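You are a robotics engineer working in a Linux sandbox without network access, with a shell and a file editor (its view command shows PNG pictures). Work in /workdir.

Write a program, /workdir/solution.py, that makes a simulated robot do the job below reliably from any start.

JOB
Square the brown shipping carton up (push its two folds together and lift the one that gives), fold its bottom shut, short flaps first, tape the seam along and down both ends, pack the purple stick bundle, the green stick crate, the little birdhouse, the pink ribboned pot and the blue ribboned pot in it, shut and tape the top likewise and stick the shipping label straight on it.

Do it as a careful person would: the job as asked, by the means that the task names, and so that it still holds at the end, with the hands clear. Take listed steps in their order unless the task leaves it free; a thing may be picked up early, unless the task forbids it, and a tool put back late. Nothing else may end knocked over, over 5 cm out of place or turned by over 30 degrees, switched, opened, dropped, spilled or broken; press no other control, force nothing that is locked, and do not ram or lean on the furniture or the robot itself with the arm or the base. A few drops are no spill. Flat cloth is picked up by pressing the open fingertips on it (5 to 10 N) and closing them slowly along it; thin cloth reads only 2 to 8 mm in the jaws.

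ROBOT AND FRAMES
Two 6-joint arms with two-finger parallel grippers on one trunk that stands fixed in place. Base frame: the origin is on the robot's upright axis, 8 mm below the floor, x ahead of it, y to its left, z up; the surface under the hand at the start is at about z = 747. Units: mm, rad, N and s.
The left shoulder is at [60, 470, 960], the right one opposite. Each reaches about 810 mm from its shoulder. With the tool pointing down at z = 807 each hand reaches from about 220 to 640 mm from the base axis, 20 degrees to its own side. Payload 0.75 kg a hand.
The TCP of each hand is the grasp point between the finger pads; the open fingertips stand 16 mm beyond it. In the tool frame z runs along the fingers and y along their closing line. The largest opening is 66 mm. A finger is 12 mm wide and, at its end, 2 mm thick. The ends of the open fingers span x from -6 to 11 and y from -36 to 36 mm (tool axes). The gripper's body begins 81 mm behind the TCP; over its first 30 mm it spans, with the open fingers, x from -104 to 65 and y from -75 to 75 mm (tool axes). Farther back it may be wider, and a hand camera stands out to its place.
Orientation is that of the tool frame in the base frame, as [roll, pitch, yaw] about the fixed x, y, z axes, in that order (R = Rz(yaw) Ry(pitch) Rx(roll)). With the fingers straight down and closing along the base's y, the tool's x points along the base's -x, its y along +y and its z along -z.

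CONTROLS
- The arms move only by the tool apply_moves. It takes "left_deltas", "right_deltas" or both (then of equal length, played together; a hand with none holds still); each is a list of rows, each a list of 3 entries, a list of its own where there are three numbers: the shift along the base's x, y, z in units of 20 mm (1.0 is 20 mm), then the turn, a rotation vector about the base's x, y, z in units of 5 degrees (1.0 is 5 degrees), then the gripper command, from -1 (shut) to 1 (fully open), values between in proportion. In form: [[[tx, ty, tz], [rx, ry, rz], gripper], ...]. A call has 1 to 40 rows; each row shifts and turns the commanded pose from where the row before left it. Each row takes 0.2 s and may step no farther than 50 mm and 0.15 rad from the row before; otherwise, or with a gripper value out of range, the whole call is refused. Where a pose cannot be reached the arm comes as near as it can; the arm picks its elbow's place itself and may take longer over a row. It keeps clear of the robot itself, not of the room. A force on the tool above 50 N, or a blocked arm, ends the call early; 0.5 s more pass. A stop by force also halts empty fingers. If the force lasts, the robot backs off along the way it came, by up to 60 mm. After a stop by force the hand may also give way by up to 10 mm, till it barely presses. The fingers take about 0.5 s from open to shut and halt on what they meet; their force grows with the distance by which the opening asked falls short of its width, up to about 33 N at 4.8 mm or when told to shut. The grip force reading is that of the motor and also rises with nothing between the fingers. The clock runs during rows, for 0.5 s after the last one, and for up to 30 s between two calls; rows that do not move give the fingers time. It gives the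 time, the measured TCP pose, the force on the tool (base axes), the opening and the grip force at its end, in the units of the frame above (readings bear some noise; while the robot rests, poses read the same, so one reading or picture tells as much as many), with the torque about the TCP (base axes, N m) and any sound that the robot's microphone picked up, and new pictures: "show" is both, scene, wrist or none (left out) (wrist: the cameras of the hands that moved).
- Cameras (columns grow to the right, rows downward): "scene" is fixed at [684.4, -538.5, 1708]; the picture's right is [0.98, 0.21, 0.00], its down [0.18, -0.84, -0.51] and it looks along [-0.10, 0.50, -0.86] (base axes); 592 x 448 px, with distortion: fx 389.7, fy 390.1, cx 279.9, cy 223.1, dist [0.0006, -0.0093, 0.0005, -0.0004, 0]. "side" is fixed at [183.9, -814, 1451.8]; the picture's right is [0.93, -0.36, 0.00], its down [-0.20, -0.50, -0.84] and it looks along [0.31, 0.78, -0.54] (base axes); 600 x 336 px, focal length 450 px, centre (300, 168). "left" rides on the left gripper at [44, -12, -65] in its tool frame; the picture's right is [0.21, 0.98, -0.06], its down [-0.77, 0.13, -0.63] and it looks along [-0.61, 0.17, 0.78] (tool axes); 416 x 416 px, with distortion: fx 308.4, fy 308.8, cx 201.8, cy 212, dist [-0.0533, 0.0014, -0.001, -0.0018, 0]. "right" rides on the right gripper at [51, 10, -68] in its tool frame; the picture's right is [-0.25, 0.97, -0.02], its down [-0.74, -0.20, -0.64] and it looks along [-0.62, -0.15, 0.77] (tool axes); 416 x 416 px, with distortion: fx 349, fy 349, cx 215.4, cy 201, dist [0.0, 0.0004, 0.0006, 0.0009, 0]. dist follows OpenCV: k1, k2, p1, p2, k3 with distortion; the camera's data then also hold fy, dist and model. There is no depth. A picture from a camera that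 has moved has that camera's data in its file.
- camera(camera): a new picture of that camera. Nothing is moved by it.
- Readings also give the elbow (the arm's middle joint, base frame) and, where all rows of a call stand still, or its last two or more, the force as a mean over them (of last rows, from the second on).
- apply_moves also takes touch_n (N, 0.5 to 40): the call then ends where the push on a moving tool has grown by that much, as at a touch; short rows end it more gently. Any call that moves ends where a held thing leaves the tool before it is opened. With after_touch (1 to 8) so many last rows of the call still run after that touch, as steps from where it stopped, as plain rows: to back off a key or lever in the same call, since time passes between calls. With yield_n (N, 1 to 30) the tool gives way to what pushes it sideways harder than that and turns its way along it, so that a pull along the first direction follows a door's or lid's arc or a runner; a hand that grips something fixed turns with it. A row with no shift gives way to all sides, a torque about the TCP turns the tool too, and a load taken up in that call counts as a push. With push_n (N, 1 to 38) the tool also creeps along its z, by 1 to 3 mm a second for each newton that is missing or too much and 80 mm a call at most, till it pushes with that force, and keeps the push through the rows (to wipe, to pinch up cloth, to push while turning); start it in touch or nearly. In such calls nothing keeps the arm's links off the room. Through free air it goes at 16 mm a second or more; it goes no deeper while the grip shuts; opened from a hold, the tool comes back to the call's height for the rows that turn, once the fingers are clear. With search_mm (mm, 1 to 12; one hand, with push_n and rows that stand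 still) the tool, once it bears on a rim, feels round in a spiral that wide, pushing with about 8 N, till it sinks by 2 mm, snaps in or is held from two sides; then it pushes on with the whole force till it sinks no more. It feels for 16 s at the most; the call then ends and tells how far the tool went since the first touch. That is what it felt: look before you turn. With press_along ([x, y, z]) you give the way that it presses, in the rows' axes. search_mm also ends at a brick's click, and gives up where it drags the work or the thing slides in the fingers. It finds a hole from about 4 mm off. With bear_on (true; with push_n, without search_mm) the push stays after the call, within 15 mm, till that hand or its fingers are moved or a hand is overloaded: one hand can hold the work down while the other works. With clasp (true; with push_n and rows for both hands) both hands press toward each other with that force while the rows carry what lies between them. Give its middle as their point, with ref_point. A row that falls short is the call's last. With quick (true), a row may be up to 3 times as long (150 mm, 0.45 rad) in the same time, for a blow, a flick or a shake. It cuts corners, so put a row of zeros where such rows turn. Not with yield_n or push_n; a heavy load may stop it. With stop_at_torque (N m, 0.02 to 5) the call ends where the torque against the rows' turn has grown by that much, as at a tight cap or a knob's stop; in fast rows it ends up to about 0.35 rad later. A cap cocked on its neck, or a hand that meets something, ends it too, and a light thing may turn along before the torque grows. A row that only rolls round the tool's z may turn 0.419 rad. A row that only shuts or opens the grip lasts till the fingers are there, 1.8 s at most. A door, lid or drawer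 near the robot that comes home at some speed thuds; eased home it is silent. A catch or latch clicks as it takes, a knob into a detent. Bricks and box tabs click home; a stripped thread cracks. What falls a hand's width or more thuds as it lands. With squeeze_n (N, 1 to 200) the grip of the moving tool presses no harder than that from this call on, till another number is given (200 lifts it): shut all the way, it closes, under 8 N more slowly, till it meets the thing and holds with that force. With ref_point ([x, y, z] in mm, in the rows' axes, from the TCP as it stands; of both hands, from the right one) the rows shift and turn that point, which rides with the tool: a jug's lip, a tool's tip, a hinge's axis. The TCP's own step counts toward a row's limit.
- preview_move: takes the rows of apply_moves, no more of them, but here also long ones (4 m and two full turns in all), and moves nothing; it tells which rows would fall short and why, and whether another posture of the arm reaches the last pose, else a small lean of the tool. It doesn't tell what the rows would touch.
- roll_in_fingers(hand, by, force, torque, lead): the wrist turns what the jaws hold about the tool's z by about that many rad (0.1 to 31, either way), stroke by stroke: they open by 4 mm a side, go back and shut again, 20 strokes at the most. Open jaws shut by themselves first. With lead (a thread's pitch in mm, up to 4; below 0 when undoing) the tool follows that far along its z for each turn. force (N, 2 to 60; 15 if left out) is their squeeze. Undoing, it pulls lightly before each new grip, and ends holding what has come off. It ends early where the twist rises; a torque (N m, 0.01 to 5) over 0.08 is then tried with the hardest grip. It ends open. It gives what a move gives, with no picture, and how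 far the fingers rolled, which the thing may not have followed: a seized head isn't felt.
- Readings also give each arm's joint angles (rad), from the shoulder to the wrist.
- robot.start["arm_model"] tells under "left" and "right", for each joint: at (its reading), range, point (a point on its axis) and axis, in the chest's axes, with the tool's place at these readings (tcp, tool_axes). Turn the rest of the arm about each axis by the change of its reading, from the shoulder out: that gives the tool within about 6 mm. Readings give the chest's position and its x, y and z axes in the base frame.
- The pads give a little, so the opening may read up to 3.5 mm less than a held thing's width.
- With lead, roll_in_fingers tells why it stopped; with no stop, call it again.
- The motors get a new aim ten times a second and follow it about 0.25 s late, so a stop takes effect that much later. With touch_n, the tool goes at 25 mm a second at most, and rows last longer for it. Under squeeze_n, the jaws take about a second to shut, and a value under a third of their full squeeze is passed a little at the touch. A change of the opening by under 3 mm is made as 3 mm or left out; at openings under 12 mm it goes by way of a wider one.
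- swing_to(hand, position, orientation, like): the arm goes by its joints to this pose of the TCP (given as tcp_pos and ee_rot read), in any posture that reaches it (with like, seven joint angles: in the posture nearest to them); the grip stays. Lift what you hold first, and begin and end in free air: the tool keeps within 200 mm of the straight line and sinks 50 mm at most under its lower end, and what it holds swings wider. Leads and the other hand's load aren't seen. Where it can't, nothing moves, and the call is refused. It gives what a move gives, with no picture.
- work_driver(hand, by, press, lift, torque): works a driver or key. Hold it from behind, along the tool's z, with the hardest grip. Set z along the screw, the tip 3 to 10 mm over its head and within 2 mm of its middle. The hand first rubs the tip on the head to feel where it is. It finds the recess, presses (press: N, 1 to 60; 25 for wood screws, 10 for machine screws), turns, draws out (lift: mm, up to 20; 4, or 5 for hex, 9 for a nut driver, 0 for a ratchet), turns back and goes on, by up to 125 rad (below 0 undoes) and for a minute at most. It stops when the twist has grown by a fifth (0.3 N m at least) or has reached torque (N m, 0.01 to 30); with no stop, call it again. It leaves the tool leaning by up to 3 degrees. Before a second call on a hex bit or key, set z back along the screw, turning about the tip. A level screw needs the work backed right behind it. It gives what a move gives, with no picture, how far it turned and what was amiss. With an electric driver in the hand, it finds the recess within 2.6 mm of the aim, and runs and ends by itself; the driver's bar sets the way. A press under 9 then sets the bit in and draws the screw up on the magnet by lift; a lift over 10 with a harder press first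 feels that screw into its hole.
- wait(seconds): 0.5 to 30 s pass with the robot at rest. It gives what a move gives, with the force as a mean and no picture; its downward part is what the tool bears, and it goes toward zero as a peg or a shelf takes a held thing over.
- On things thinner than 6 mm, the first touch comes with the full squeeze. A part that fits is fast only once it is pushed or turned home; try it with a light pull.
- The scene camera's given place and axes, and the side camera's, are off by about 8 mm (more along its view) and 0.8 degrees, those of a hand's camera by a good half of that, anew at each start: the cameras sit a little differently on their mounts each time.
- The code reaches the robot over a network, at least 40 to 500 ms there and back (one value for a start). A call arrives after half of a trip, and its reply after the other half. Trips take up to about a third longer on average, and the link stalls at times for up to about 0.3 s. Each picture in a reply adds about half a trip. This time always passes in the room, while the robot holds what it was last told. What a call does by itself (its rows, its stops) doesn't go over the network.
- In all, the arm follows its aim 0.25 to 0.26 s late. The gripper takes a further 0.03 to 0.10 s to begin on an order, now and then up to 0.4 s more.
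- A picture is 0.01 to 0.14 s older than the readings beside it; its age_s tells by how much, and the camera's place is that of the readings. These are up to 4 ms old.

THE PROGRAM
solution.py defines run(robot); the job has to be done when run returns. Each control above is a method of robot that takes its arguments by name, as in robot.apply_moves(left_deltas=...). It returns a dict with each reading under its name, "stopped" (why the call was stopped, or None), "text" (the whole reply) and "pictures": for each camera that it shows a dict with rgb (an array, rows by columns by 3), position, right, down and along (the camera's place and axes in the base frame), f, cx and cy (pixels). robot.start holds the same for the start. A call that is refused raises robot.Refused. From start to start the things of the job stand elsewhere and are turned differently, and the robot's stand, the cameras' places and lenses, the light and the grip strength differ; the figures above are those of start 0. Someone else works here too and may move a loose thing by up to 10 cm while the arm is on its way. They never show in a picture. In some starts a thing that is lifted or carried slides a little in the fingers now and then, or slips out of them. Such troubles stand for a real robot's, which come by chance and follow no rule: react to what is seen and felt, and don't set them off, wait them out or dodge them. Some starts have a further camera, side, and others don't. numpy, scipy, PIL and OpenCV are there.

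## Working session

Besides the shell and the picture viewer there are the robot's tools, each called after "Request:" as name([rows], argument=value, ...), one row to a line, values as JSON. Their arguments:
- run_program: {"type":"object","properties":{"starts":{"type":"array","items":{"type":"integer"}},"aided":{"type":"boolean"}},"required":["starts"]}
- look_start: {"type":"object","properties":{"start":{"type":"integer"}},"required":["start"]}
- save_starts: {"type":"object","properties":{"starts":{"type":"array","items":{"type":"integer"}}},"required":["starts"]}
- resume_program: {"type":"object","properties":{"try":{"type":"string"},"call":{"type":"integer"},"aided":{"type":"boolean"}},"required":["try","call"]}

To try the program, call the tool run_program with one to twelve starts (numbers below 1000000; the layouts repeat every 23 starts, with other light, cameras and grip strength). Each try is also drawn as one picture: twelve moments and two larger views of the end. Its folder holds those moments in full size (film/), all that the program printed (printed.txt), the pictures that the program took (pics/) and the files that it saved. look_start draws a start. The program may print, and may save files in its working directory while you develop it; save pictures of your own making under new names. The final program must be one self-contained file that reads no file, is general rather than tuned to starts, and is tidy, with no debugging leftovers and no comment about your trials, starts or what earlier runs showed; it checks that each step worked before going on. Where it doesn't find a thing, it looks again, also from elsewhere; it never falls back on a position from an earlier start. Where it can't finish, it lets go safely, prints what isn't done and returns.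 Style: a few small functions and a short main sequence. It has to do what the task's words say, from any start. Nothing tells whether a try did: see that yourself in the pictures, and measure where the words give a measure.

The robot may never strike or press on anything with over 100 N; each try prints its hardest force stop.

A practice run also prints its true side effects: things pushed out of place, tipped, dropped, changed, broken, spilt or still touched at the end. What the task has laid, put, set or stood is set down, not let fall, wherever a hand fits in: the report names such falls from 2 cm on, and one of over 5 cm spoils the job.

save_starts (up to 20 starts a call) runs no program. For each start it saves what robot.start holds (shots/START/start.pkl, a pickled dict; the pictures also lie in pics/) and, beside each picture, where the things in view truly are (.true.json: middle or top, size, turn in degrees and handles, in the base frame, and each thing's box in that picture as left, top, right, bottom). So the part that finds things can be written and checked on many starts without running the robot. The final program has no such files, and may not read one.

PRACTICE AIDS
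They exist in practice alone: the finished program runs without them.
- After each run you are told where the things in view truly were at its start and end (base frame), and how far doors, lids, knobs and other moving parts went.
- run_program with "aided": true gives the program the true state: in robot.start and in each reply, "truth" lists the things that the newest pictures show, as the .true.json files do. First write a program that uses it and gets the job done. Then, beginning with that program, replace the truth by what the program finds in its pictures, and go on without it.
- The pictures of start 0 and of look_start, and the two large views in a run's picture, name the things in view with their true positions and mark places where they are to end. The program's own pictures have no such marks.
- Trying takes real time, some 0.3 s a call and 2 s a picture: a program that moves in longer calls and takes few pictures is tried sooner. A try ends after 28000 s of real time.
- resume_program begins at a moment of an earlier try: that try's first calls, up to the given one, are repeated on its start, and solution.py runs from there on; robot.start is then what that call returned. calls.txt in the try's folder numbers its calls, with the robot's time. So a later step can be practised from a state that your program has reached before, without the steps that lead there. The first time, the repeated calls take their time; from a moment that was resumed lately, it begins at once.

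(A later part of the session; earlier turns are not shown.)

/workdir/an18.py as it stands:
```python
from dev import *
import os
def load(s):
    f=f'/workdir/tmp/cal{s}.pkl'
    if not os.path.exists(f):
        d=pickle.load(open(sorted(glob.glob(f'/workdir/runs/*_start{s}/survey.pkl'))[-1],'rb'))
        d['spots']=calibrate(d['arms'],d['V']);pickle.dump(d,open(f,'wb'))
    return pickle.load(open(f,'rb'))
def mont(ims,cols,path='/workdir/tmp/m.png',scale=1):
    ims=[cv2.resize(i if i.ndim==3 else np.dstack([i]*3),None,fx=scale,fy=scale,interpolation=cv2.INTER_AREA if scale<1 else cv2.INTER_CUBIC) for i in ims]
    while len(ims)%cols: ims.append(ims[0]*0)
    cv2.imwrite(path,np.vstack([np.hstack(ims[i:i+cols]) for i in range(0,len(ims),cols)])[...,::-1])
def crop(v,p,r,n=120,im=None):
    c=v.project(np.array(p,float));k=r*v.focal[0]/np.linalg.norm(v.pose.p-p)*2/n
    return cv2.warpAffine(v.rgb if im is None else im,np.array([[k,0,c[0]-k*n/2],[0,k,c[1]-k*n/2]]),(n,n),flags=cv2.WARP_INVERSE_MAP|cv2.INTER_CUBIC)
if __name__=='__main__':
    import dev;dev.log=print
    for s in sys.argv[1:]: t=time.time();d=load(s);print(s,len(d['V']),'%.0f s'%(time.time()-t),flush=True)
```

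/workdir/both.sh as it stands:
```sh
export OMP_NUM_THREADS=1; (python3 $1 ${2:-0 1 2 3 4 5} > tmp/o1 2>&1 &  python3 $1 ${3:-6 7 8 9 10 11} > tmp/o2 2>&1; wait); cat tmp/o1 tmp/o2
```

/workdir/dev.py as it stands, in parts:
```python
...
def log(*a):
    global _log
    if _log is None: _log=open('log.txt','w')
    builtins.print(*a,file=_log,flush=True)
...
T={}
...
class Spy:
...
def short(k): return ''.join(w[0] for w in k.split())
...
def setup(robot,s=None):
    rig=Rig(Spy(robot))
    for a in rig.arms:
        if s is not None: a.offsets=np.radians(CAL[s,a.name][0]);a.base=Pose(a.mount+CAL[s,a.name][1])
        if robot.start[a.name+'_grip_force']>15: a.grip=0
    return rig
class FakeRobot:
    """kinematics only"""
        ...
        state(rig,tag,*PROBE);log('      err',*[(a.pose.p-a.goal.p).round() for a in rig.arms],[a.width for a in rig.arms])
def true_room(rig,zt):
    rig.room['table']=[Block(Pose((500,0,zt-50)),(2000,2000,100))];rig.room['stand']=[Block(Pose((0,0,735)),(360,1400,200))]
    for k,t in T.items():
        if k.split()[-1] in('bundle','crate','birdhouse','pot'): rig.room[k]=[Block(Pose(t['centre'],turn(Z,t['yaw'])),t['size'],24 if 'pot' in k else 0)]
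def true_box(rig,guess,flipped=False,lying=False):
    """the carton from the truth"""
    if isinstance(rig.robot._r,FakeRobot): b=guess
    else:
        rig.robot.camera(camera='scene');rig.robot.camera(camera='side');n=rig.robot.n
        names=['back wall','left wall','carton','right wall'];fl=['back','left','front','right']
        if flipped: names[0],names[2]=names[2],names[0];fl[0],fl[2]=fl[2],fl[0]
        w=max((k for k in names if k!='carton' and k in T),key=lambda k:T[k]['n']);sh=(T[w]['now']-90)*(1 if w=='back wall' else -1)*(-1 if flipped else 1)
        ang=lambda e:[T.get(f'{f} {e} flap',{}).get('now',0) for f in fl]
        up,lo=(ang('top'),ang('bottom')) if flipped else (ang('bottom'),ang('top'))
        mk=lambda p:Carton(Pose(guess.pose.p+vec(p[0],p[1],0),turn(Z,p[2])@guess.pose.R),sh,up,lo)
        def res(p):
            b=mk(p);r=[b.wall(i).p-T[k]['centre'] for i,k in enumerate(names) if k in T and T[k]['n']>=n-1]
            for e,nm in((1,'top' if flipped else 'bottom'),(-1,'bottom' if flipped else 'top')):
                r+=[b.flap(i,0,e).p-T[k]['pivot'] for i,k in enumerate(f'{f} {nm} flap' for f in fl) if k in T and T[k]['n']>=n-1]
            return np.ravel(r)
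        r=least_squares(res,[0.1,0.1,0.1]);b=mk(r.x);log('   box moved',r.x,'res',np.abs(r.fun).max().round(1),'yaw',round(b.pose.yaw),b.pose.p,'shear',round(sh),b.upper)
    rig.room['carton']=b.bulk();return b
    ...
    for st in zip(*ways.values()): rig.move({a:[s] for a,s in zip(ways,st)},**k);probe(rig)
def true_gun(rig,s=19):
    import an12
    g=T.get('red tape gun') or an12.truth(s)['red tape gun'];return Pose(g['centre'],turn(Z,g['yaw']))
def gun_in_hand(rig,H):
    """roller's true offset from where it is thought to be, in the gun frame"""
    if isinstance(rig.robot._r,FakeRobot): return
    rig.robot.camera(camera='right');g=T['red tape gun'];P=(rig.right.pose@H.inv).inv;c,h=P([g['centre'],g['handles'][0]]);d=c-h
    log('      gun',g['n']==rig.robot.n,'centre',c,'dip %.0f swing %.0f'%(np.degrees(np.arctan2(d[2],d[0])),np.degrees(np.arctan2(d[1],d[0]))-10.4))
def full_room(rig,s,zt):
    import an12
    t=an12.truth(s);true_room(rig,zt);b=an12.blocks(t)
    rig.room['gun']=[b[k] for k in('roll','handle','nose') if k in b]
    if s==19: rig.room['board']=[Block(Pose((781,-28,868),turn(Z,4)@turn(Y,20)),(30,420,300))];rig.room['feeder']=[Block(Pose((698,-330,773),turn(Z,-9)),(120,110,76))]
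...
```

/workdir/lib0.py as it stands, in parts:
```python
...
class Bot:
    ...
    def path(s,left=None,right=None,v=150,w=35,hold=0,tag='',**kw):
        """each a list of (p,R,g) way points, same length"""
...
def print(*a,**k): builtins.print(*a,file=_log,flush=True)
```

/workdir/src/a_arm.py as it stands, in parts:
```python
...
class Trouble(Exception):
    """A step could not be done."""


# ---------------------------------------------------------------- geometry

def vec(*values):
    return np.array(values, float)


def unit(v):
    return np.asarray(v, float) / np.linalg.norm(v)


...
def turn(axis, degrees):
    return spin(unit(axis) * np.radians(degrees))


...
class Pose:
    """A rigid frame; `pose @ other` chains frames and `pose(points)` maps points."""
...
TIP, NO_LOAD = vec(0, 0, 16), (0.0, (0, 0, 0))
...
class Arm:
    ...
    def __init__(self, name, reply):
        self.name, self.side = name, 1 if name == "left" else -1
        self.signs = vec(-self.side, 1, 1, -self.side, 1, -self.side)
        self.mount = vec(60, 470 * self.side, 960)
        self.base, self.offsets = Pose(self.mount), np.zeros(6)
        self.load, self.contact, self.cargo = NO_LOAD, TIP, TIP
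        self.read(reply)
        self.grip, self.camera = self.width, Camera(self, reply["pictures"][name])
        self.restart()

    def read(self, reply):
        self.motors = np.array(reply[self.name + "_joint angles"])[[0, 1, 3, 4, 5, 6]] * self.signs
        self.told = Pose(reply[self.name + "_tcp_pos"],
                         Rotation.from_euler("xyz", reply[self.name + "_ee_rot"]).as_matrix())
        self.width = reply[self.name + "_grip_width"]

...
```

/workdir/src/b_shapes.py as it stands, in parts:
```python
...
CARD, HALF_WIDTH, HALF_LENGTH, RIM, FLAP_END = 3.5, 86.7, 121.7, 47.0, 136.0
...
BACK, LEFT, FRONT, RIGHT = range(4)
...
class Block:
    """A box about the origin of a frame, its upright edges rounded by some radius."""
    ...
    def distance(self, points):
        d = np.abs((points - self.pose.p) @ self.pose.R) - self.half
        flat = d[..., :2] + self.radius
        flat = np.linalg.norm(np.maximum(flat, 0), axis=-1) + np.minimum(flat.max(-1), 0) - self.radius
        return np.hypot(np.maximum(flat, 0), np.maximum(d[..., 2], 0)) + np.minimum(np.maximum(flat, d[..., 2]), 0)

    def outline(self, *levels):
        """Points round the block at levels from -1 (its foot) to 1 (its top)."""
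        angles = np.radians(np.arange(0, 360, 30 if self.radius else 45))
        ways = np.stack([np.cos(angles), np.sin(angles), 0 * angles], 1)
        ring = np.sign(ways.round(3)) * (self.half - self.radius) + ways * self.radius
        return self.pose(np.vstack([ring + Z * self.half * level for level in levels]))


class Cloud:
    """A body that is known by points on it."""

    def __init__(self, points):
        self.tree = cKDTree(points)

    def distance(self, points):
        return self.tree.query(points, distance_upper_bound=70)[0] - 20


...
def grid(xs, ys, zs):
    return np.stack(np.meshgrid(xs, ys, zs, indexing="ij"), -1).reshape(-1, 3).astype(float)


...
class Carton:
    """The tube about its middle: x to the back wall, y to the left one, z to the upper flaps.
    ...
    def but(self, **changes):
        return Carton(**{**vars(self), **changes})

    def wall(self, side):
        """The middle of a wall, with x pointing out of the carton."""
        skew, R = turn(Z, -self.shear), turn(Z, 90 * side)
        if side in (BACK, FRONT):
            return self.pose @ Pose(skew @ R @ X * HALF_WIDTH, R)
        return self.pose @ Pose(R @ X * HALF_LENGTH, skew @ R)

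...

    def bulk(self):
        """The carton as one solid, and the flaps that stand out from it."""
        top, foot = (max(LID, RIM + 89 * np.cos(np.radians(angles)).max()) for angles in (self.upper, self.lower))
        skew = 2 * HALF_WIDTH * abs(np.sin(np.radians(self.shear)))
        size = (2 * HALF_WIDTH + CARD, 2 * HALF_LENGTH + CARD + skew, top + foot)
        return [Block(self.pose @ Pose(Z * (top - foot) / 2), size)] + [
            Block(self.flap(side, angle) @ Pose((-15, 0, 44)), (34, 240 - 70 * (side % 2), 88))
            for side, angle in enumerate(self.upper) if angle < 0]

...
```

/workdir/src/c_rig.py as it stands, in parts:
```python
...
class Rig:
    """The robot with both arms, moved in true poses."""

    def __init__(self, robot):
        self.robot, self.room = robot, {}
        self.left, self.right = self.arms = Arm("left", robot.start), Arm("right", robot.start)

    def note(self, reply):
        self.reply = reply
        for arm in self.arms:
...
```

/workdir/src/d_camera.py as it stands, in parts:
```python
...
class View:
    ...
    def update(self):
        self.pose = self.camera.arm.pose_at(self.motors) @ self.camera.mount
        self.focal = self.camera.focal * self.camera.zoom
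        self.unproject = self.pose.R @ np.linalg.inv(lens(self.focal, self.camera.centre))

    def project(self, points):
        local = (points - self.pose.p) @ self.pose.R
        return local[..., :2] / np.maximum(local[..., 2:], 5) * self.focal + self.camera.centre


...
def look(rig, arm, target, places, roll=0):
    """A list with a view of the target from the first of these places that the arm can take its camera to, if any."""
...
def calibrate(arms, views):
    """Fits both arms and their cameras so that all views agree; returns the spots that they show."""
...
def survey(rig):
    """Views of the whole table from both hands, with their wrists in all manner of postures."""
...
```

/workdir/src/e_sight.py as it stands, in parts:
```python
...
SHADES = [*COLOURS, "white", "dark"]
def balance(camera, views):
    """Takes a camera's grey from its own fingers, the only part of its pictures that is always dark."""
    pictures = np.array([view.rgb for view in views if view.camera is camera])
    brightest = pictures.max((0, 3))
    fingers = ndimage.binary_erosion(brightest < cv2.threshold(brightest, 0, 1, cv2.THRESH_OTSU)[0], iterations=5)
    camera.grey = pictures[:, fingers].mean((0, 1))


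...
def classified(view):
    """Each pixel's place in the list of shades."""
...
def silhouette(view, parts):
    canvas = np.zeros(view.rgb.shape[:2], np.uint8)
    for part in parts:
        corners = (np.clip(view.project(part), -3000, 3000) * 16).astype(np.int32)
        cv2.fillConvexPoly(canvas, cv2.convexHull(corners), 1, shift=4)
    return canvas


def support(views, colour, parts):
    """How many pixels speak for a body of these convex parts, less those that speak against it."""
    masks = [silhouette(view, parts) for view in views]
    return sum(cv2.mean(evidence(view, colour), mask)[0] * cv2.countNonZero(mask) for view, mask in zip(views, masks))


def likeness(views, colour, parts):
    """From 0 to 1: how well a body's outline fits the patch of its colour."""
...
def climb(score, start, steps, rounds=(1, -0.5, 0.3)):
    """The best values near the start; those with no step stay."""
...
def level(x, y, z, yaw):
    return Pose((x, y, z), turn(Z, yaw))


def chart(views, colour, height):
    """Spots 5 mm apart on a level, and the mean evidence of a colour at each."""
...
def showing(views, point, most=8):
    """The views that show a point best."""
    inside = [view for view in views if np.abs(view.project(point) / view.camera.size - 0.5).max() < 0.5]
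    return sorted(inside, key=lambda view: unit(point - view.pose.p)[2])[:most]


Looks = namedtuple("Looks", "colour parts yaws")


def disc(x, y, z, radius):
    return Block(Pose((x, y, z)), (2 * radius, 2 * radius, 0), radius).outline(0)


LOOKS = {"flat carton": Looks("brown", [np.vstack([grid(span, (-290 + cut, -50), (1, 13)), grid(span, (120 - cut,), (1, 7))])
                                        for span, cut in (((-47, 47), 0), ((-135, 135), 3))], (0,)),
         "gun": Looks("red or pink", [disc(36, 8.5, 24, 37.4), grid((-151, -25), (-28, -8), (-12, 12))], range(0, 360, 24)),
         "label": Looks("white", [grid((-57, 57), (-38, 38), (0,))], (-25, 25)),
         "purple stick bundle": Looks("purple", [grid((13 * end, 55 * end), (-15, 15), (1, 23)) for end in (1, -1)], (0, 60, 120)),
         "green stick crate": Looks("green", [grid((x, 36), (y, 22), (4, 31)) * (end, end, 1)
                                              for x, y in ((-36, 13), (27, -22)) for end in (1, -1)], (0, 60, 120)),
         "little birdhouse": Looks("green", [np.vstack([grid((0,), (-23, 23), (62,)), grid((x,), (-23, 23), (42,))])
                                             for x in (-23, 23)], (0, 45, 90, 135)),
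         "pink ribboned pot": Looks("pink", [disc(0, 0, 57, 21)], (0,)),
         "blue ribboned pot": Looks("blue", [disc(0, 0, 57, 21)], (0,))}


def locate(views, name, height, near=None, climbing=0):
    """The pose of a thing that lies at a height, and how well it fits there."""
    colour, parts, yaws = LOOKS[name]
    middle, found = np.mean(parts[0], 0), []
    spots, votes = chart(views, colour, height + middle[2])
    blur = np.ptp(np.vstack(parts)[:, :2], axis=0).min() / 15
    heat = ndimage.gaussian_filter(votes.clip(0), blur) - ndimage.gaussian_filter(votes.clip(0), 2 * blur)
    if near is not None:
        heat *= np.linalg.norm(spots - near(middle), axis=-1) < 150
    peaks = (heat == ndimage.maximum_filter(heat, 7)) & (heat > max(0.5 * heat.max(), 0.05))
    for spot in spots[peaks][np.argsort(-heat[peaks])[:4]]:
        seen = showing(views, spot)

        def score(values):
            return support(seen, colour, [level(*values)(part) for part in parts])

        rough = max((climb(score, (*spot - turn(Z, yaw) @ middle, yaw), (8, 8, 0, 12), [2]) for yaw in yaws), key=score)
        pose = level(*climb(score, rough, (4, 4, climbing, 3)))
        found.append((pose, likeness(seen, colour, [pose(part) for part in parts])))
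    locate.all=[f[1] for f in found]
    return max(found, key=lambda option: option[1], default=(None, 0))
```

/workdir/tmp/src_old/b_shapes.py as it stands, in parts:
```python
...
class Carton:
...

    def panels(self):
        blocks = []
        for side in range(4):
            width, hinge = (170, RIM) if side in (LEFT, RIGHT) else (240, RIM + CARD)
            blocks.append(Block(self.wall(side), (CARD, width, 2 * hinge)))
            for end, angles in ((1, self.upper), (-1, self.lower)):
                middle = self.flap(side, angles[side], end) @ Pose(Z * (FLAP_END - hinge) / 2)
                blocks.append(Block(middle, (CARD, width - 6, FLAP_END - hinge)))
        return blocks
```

```bash
cd /workdir && python3 - <<'E'
s=open('src/a_arm.py').read()
s=s.replace('''    """A step could not be done."""
''','''    """A step could not be done."""


def expect(condition, complaint):
    if not condition:
        raise Trouble(complaint)
''').replace("        self.load, self.contact, self.cargo = NO_LOAD, TIP, TIP\n","        self.unload()\n").replace('''    def read(self, reply):''','''    def unload(self):
        self.held, self.hold, self.load, self.contact, self.cargo = None, None, NO_LOAD, TIP, TIP

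    def read(self, reply):''')
open('src/a_arm.py','w').write(s)

s=open('src/b_shapes.py').read()
s=s.replace('''

class Cloud:''','''
    def filling(self):
        return self.pose(grid(*(np.linspace(-half, half, int(half / 10) + 2) for half in self.half)))


class Cloud:''')
s=s.replace('''    def bulk(self):''','''    def panels(self):
        """The corners of each wall and flap."""
        panels = []
        for side, half in enumerate((HALF_LENGTH, HALF_WIDTH) * 2):
            flap = grid((-1, 1), (3 - half, half - 3), (0, 84 + CARD * (side % 2)))
            panels += [self.wall(side)(grid((-1, 1), (-half, half), (-50, 50))),
                       self.flap(side, self.upper[side])(flap), self.flap(side, self.lower[side], -1)(flap)]
        return panels

    def bulk(self):''')
open('src/b_shapes.py','w').write(s)

s=open('src/c_rig.py').read()
s=s.replace("self.robot, self.room = robot, {}","self.robot, self.room, self.things, self.packed = robot, {}, {}, {}\n        self.table = self.place = self.carton = None").replace('''    """The robot with both arms, moved in true poses."""''','''    """The robot with both arms, moved in true poses, and what it knows of the table."""''')
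open('src/c_rig.py','w').write(s)

s=open('src/e_sight.py').read()
s=s[:s.index('Looks = namedtuple')]+'''def disc(x, y, z, radius):
    return Block(Pose((x, y, z)), (2 * radius, 2 * radius, 0), radius).outline(0)


def upright(*size, radius=0):
    return [Block(Pose(Z * size[2] / 2), size, radius)]


# A thing's telling colour and the convex parts that have it, the turn that leaves them alike,
# the height of its frame above the table, and its solid shape.
Thing = namedtuple("Thing", "colour parts symmetry height blocks")
THINGS = {
    "flat carton": Thing("brown", [np.vstack([grid(span, (cut - 289.5, -50), (1, 13)), grid(span, (119.5 - cut,), (1, 7))])
                                   for span, cut in (((-47, 47), 0), ((-134, 134), 4))], 180, 0,
                         [Block(Pose((0, -85, 6)), (272, 412, 12))]),
    "tape gun": Thing("red or pink", [disc(36, 8.5, 24, 37.4), grid((-151, -25), (-28, -8), (-12, 12))], 360, 29,
                      [Block(Pose((36, 8.5, 0)), (110, 110, 56), 55), Block(Pose((-88, -18, 0)), (126, 24, 30)),
                       Block(level(112, -33, 0, -32), (92, 36, 56), 12)]),
    "label": Thing("white", [grid((-57, 57), (-38, 38), (0,))], 180, 75, [Block(Pose((35, 0, -38)), (110, 110, 76))]),
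    "purple stick bundle": Thing("purple", [grid((13 * end, 55 * end), (-15, 15), (1, 23)) for end in (1, -1)], 180, 0,
                                 upright(112, 30, 24)),
    "green stick crate": Thing("green", [grid((x, 36), (y, 22), (4, 31)) * (end, end, 1)
                                         for x, y in ((-36, 13), (27, -22)) for end in (1, -1)], 180, 0, upright(74, 48, 32)),
    "little birdhouse": Thing("green", [np.vstack([grid((0,), (-23, 23), (62,)), grid((x,), (-23, 23), (42,))])
                                        for x in (-23, 23)], 180, 0, upright(50, 46, 62)),
    "pink ribboned pot": Thing("pink", [disc(0, 0, 57, 21)], 1, 0, upright(50, 50, 61, radius=24)),
    "blue ribboned pot": Thing("blue", [disc(0, 0, 57, 21)], 1, 0, upright(50, 50, 61, radius=24))}


def solids(name, pose):
    return [Block(pose @ block.pose, 2 * block.half, block.radius) for block in THINGS[name].blocks]


def locate(views, name, guess, region, climbing=0):
    """The pose of a thing within a region, level with a guess and turned like it, and how well it fits there."""
    colour, parts, symmetry = THINGS[name][:3]
    middle, found = np.mean(parts[0], 0), []
    spots, votes = chart(views, colour, guess(middle)[2])
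    blur = np.ptp(np.vstack(parts)[:, :2], axis=0).min() / 15
    heat = ndimage.gaussian_filter(votes.clip(0), blur) - ndimage.gaussian_filter(votes.clip(0), 2 * blur)
    heat *= region.distance(spots) < 0
    peaks = (heat == ndimage.maximum_filter(heat, 7)) & (heat > max(0.5 * heat.max(), 0.05))
    starts = [[(*spot - turn(Z, yaw) @ middle, yaw) for yaw in guess.yaw + np.arange(0, symmetry, 36)]
              for spot in spots[peaks][np.argsort(-heat[peaks])[:4]]]
    for group in starts + [[(*guess.p, guess.yaw)]]:
        seen = showing(views, level(*group[0])(middle))

        def score(values):
            return support(seen, colour, [level(*values)(part) for part in parts])

        rough = max((climb(score, start, (8, 8, 0, 12), [2]) for start in group), key=score)
        *place, yaw = climb(score, rough, (4, 4, climbing, 3))
        pose = level(*place, yaw - symmetry * np.round((yaw - guess.yaw) / symmetry))
        found.append((pose, likeness(seen, colour, [pose(part) for part in parts]) * (region.distance(pose.p) < 0)))
    return max(found, key=lambda option: option[1])


def remember(rig, name, pose):
    rig.things[name], rig.room[name] = pose, solids(name, pose)
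    return pose


def overlook(rig, arm, target, bearing=0):
    """A list with a view of a target from above, from the arm's side or so many degrees round from there."""
    toward = turn(Z, -arm.side * bearing) @ unit((arm.mount - target) * (X + Y))
    return look(rig, arm, target, [target + toward * out + Z * up for out, up in ((110, 330), (190, 280), (260, 230))])


def see(rig, name, views=()):
    """Finds a thing anew in these views, or else in further ones, and notes its place."""
    last, views = rig.things[name], list(views)
    arm = min(rig.arms, key=lambda arm: (bool(arm.held), np.linalg.norm(arm.mount - last.p)))
    for bearing in (0, 50, -50, None):
        pose, fit = locate(views, name, last, Block(last, (400, 400, 400), 200)) if views else (None, 0);views and seen_log(rig,name,pose,fit)
        if fit > 0.62:
            return remember(rig, name, pose)
        expect(bearing is not None, f"the {name} is not to be seen")
        views += overlook(rig, arm, last.p, bearing)


def fit_carton(views, guess, loose):
    """The carton that fits the views best, and how well; `loose` tells if its shear and each upper flap may differ."""
    def carton(values):
        box = Carton(Pose(guess.pose.p + (*values[:2], 0), turn(Z, values[2]) @ guess.pose.R), guess.shear + values[3],
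                     np.minimum(guess.upper + values[4:], np.maximum(guess.upper, 90)), guess.lower)
        return box.but(pose=box.pose + Z * (guess.wall(FRONT).p - box.wall(FRONT).p))

    def score(values):
        return support(views, "brown", carton(values).panels()) - 0.5 * values[4:] @ values[4:]

    rough = climb(score, np.zeros(8), (10, 10, 5, 6 * loose[0], 0, 0, 0, 0), (2, -1))
    box = carton(climb(score, rough, (3, 3, 1.5, *np.multiply(loose, (2, 8, 8, 8, 8)))))
    return box, likeness(views, "brown", box.panels())


def see_carton(rig, guess, arms, loose=(0, 1, 1, 1, 1)):
    """Finds the carton near a guess with the cameras of these hands, and notes it."""
    middle, views = guess.bulk()[0].pose.p, []
    rig.room["carton"] = guess.bulk()
    for arm, (ahead, aside) in product(arms, ((120, 220), (-80, 250))):
        views += look(rig, arm, middle, [middle + (ahead - less, (aside + less / 2) * arm.side, 300 - less) for less in (0, 40, 80)])
    box, fit = fit_carton(views, guess, loose);carton_log(rig,guess,box,fit,views)
    expect(fit > 0.85, "the carton does not stand as it should")
    rig.carton, rig.room["carton"] = box, box.bulk()
    return box


def table_top(views, flat):
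    """The space over the table, as a block whose middle lies in the table's surface."""
    spots, votes = chart(views, "table brown purple green pink blue red", flat.p[2])
    patches = ndimage.label(ndimage.binary_opening(ndimage.gaussian_filter(votes, 1) > 0, iterations=3))[0]
    bare = (patches == np.bincount(patches[patches > 0]).argmax()) & (chart(views, "table", flat.p[2])[1] > 0)
    middle, size, yaw = cv2.minAreaRect(spots[ndimage.binary_opening(bare, iterations=2)][:, :2].astype(np.float32))
    return Block(level(*middle, flat.p[2], yaw), (*size, 300))


def leaning_board(views, spots, table):
    """The board with the folding instructions; most of the spots that the views have in common lie on it."""
    def board(values):
        return Block(level(*values) @ Pose((0, 0, 137), turn(Y, 30)), (10, 430, 310))

    start = (*np.median(spots[(spots[:, 2] > table + 30) & (spots[:, 0] > 600)], 0)[:2], table, 0)
    seen = showing(views, vec(*start[:3]), 14)
    return board(climb(lambda values: support(seen, "white grey brown", [board(values).outline(-1, -0.3)]), start, (20, 20, 0, 4)))


def take_stock(rig):
    """Calibrates the arms and finds everything on the table."""
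    rig.room = {"table": [Block(Pose((500, 0, 735)), (2000, 2000, 200))], "board": [Block(Pose((900, 0, 735)), (520, 2000, 600))]}
    views = survey(rig)
    spots = calibrate(rig.arms, views);keep(rig,views,spots)
    chart_table(rig, views, spots)


def chart_table(rig, views, spots):
    for arm in rig.arms:
        balance(arm.camera, views)
    ahead = Pose((430, 0, 740))
    flat, fit = locate(views, "flat carton", ahead, Block(ahead, (700, 1000, 300)), 4)
    expect(fit > 0.85, "the flat carton is not to be seen")
    rig.table, height = table_top(views, flat), flat.p[2]
    rig.room = {"table": [Block(Pose((500, 0, height - 50)), (2000, 2000, 100))],
                "stand": [Block(Pose((0, 0, 735)), (360, 1400, 200))], "board": [leaning_board(views, spots, height)]}
    for name, thing in THINGS.items():
        pose, fit = locate(views, name, Pose(rig.table.pose.p + Z * thing.height), rig.table);seen_log(rig,name,pose,fit)
        remember(rig, name, pose)
        if fit < 0.7:
            see(rig, name)
'''
s=s.replace('''    inside = [view for view in views if np.abs(view.project(point) / view.camera.size - 0.5).max() < 0.5]
    return sorted(inside, key=lambda view: unit(point - view.pose.p)[2])[:most]''','''    return sorted(views, key=lambda view: (np.abs(view.project(point) / view.camera.size - 0.5).max() > 0.5,
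                                           unit(point - view.pose.p)[2]))[:most]''')
open('src/e_sight.py','w').write(s)

import re
s=open('dev.py').read()
def cut(s,name):
    m=re.search(r'^def '+name+r'\(.*?(?=^\S)',s,re.S|re.M);return s[:m.start()]+s[m.end():]
for n in('cheat','full_room','true_gun','gun_in_hand','true_box','true_room','pick','foot'): s=cut(s,n)
s+='''TN={'flat carton':'carton','tape gun':'red tape gun','label':'shipping label'}
def ints(v): return str(np.round(v).astype(int).tolist()).replace(',','')
def seen_log(rig,name,pose,fit):
    t=T.get(TN.get(name,name));e=''
    if t and 'centre' in t:
        if name=='flat carton' and 'gauge' not in T: T['gauge']=dict(g=pose.p-t['centre']+Z*1.8)
        e='err '+ints((pose.p-t['centre']-T['gauge']['g'])[:2])
    log(rig.robot.n,'saw',name,ints(pose.p),round(pose.yaw),'%.2f'%fit,e)
def carton_log(rig,guess,box,fit,views):
    n=rig.robot.n;log(n,'box',ints(box.pose.p),'moved',ints((box.pose.p-guess.pose.p)[:2]),'%.0f'%(box.pose@guess.pose.inv).yaw,'shear %.0f'%box.shear,ints(box.upper),'%.2f'%fit,len(views))
    if 'gauge' in T and views:
        W=[t['centre']+T['gauge']['g'] for k,t in T.items() if (k=='carton' or k.endswith('wall')) and t['n']>n-12]
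        log('     true',*[f"{short(k)}={v['now']:.0f}" for k,v in sorted(T.items(),key=lambda kv:kv[0].split()[1:]+['blfr'.find(kv[0][0])*'x']) if 'now' in v and abs(v['now'])>1.5 and short(k) not in('lw','rw')],'walls off',*[ints(min((box.wall(i).p-w for i in range(4)),key=np.linalg.norm)) for w in W])
    ims=[]
    for v in views:
        im=v.rgb.copy();cv2.drawContours(im,cv2.findContours(silhouette(v,box.panels()),cv2.RETR_LIST,cv2.CHAIN_APPROX_NONE)[0],-1,(0,255,0),1);ims.append(im)
    if ims: cv2.imwrite(f'box{n:04d}.jpg',np.hstack(ims)[...,::-1]);pickle.dump((views,guess,box),open(f'box{n:04d}.pkl','wb'))
def keep(rig,V,spots): pickle.dump(dict(V=V,T=T,arms=rig.arms,spots=spots),open('survey.pkl','wb'))
'''
open('dev.py','w').write(s)
E
cat > an21.py <<'E'
from an18 import *
import dev
def stocked(s,again=False):
    f=f'/workdir/tmp/rig{s}.pkl'
    if again or not os.path.exists(f):
        d=load(s);T.clear();T.update(d['T']);rig=setup(FakeRobot(0));T.clear();T.update(d['T']);rig.left,rig.right=rig.arms=d['arms']
        for a in rig.arms: a.unload()
        chart_table(rig,d['V'],d['spots']);rig.robot=None;pickle.dump(rig,open(f,'wb'))
    rig=pickle.load(open(f,'rb'));rig.robot=Spy(FakeRobot(0));return rig
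def ortho(V,z,k=2.5):
    P=grid(np.arange(900,100,-k),np.arange(620,-620,-k),(z,)).reshape(int(800/k),-1,3);tot=0;W=1e-9
    for v in V:
        m=v.project(P).astype(np.float32);w=cv2.remap(np.float32(classified(v)!=SHADES.index('dark')),m,None,cv2.INTER_LINEAR)*((v.pose.p[2]-z)/np.linalg.norm(v.pose.p-P,axis=-1))**40
        tot=tot+cv2.remap(v.rgb,m,None,cv2.INTER_LINEAR)/v.camera.grey*48*w[...,None];W=W+w
    return (tot/W[...,None]).clip(0,255).astype(np.uint8)
def px(p,k=2.5): return ((vec(620,900)-np.asarray(p)[...,1::-1])/k).astype(np.int32)
def draw(im,blocks,c):
    for b in blocks: cv2.polylines(im,[cv2.convexHull(px(b.outline(-1,1)))],True,c)
if __name__=='__main__':
  for s in sys.argv[1:]:
    o=[];dev.log=lambda *a:o.append(a[2][:2]+' '+a[5]+a[6][3:]);rig=stocked(s,True);print(s,T['gauge']['g'],*o)
    d=load(s)
    for a in d['arms']: balance(a.camera,d['V'])
    im=ortho(d['V'],rig.table.pose.p[2]);draw(im,[rig.table],(255,255,0));draw(im,sum(rig.room.values(),[]),(255,0,0));draw(im,Carton(level(380,-28,0,33)).bulk(),(0,255,0));cv2.putText(im,s,(5,20),0,.7,(0,0,255),2);cv2.imwrite(f'tmp/top{s}.png',im[...,::-1])
E
sh both.sh an21.py && python3 mont.py tmp/m.png 4 1 tmp/top{0,1,2,3,4,5,6,7,8,9,10,11}.png
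```

```text
0 [-0.4  2.9  3.4] fl 0.99 [0 0] ta 0.98 [4 0] la 0.83 [5 0] pu 0.86 [-1 3] gr 0.93 [0 3] li 0.90 [0 3] pi 0.95 [0 3] bl 0.76 [2 5]
1 [-2.2 -2.8 -0.4] fl 0.99 [0 0] ta 0.94 [-2 2] la 0.92 [-2 -1] pu 0.86 [4 0] gr 0.93 [3 -2] li 0.91 [3 -1] pi 0.91 [6 -1] bl 0.95 [3 0]
2 [ 1.6 -0.9  2.9] fl 0.99 [0 0] ta 0.95 [-3 1] la 0.95 [-3 2] pu 0.89 [-2 1] gr 0.91 [-2 2] li 0.92 [-1 1] pi 0.94 [-1 2] bl 0.84 [-2 2]
3 [-7.6 -1.7  1.7] fl 0.99 [0 0] ta 0.97 [2 2] la 0.87 [1 2] pu 0.88 [1 3] gr 0.91 [3 3] li 0.90 [-2 1] pi 0.90 [2 2] bl 0.86 [1 2]
4 [4.3 0.4 0.9] fl 0.99 [0 0] ta 0.96 [0 0] la 0.92 [1 -1] pu 0.87 [0 0] gr 0.90 [0 0] li 0.89 [-1 0] pi 0.84 [2 0] bl 0.90 [1 -1]
5 [-7.7 -3.9 -0.7] fl 1.00 [0 0] ta 0.97 [-3 0] la 0.95 [-4 -3] pu 0.88 [0 -3] gr 0.88 [3 -1] li 0.91 [3 -4] pi 0.95 [2 -2] bl 0.86 [3 0]
6 [ 4.7 -1.2 -0.1] fl 0.99 [0 0] ta 0.92 [2 0] la 0.90 [4 -1] pu 0.91 [-1 0] gr 0.90 [0 1] li 0.91 [-2 0] pi 0.81 [0 0] bl 0.89 [2 0]
7 [-0.6 -3.  -5.1] fl 1.00 [0 0] ta 0.96 [-1 0] la 0.96 [-3 -2] pu 0.86 [2 1] gr 0.88 [3 -1] li 0.94 [2 -3] pi 0.91 [4 -1] bl 0.93 [4 1]
8 [ 0.2 -1.5  3.6] fl 0.99 [0 0] ta 0.97 [-2 0] la 0.91 [-1 0] pu 0.88 [1 1] gr 0.89 [0 0] li 0.90 [-1 1] pi 0.95 [0 0] bl 0.93 [-1 1]
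9 [-4.9 -3.2 -4. ] fl 0.99 [0 0] ta 0.96 [0 0] la 0.92 [0 0] pu 0.86 [1 0] gr 0.90 [1 1] li 0.91 [1 1] pi 0.89 [0 1] bl 0.92 [2 1]
10 [-2.8 -3.7 -1. ] fl 0.99 [0 0] ta 0.97 [3 -1] la 0.89 [0 -2] pu 0.88 [-2 -1] gr 0.91 [0 -1] li 0.91 [-1 -1] pi 0.78 [2 1] bl 0.89 [-1 -2]
11 [-1.7  3.2  3. ] fl 0.99 [0 0] ta 0.98 [5 2] la 0.94 [5 3] pu 0.87 [-2 1] gr 0.93 [-2 -2] li 0.92 [-3 -1] pi 0.94 [-2 1] bl 0.83 [3 4]
```

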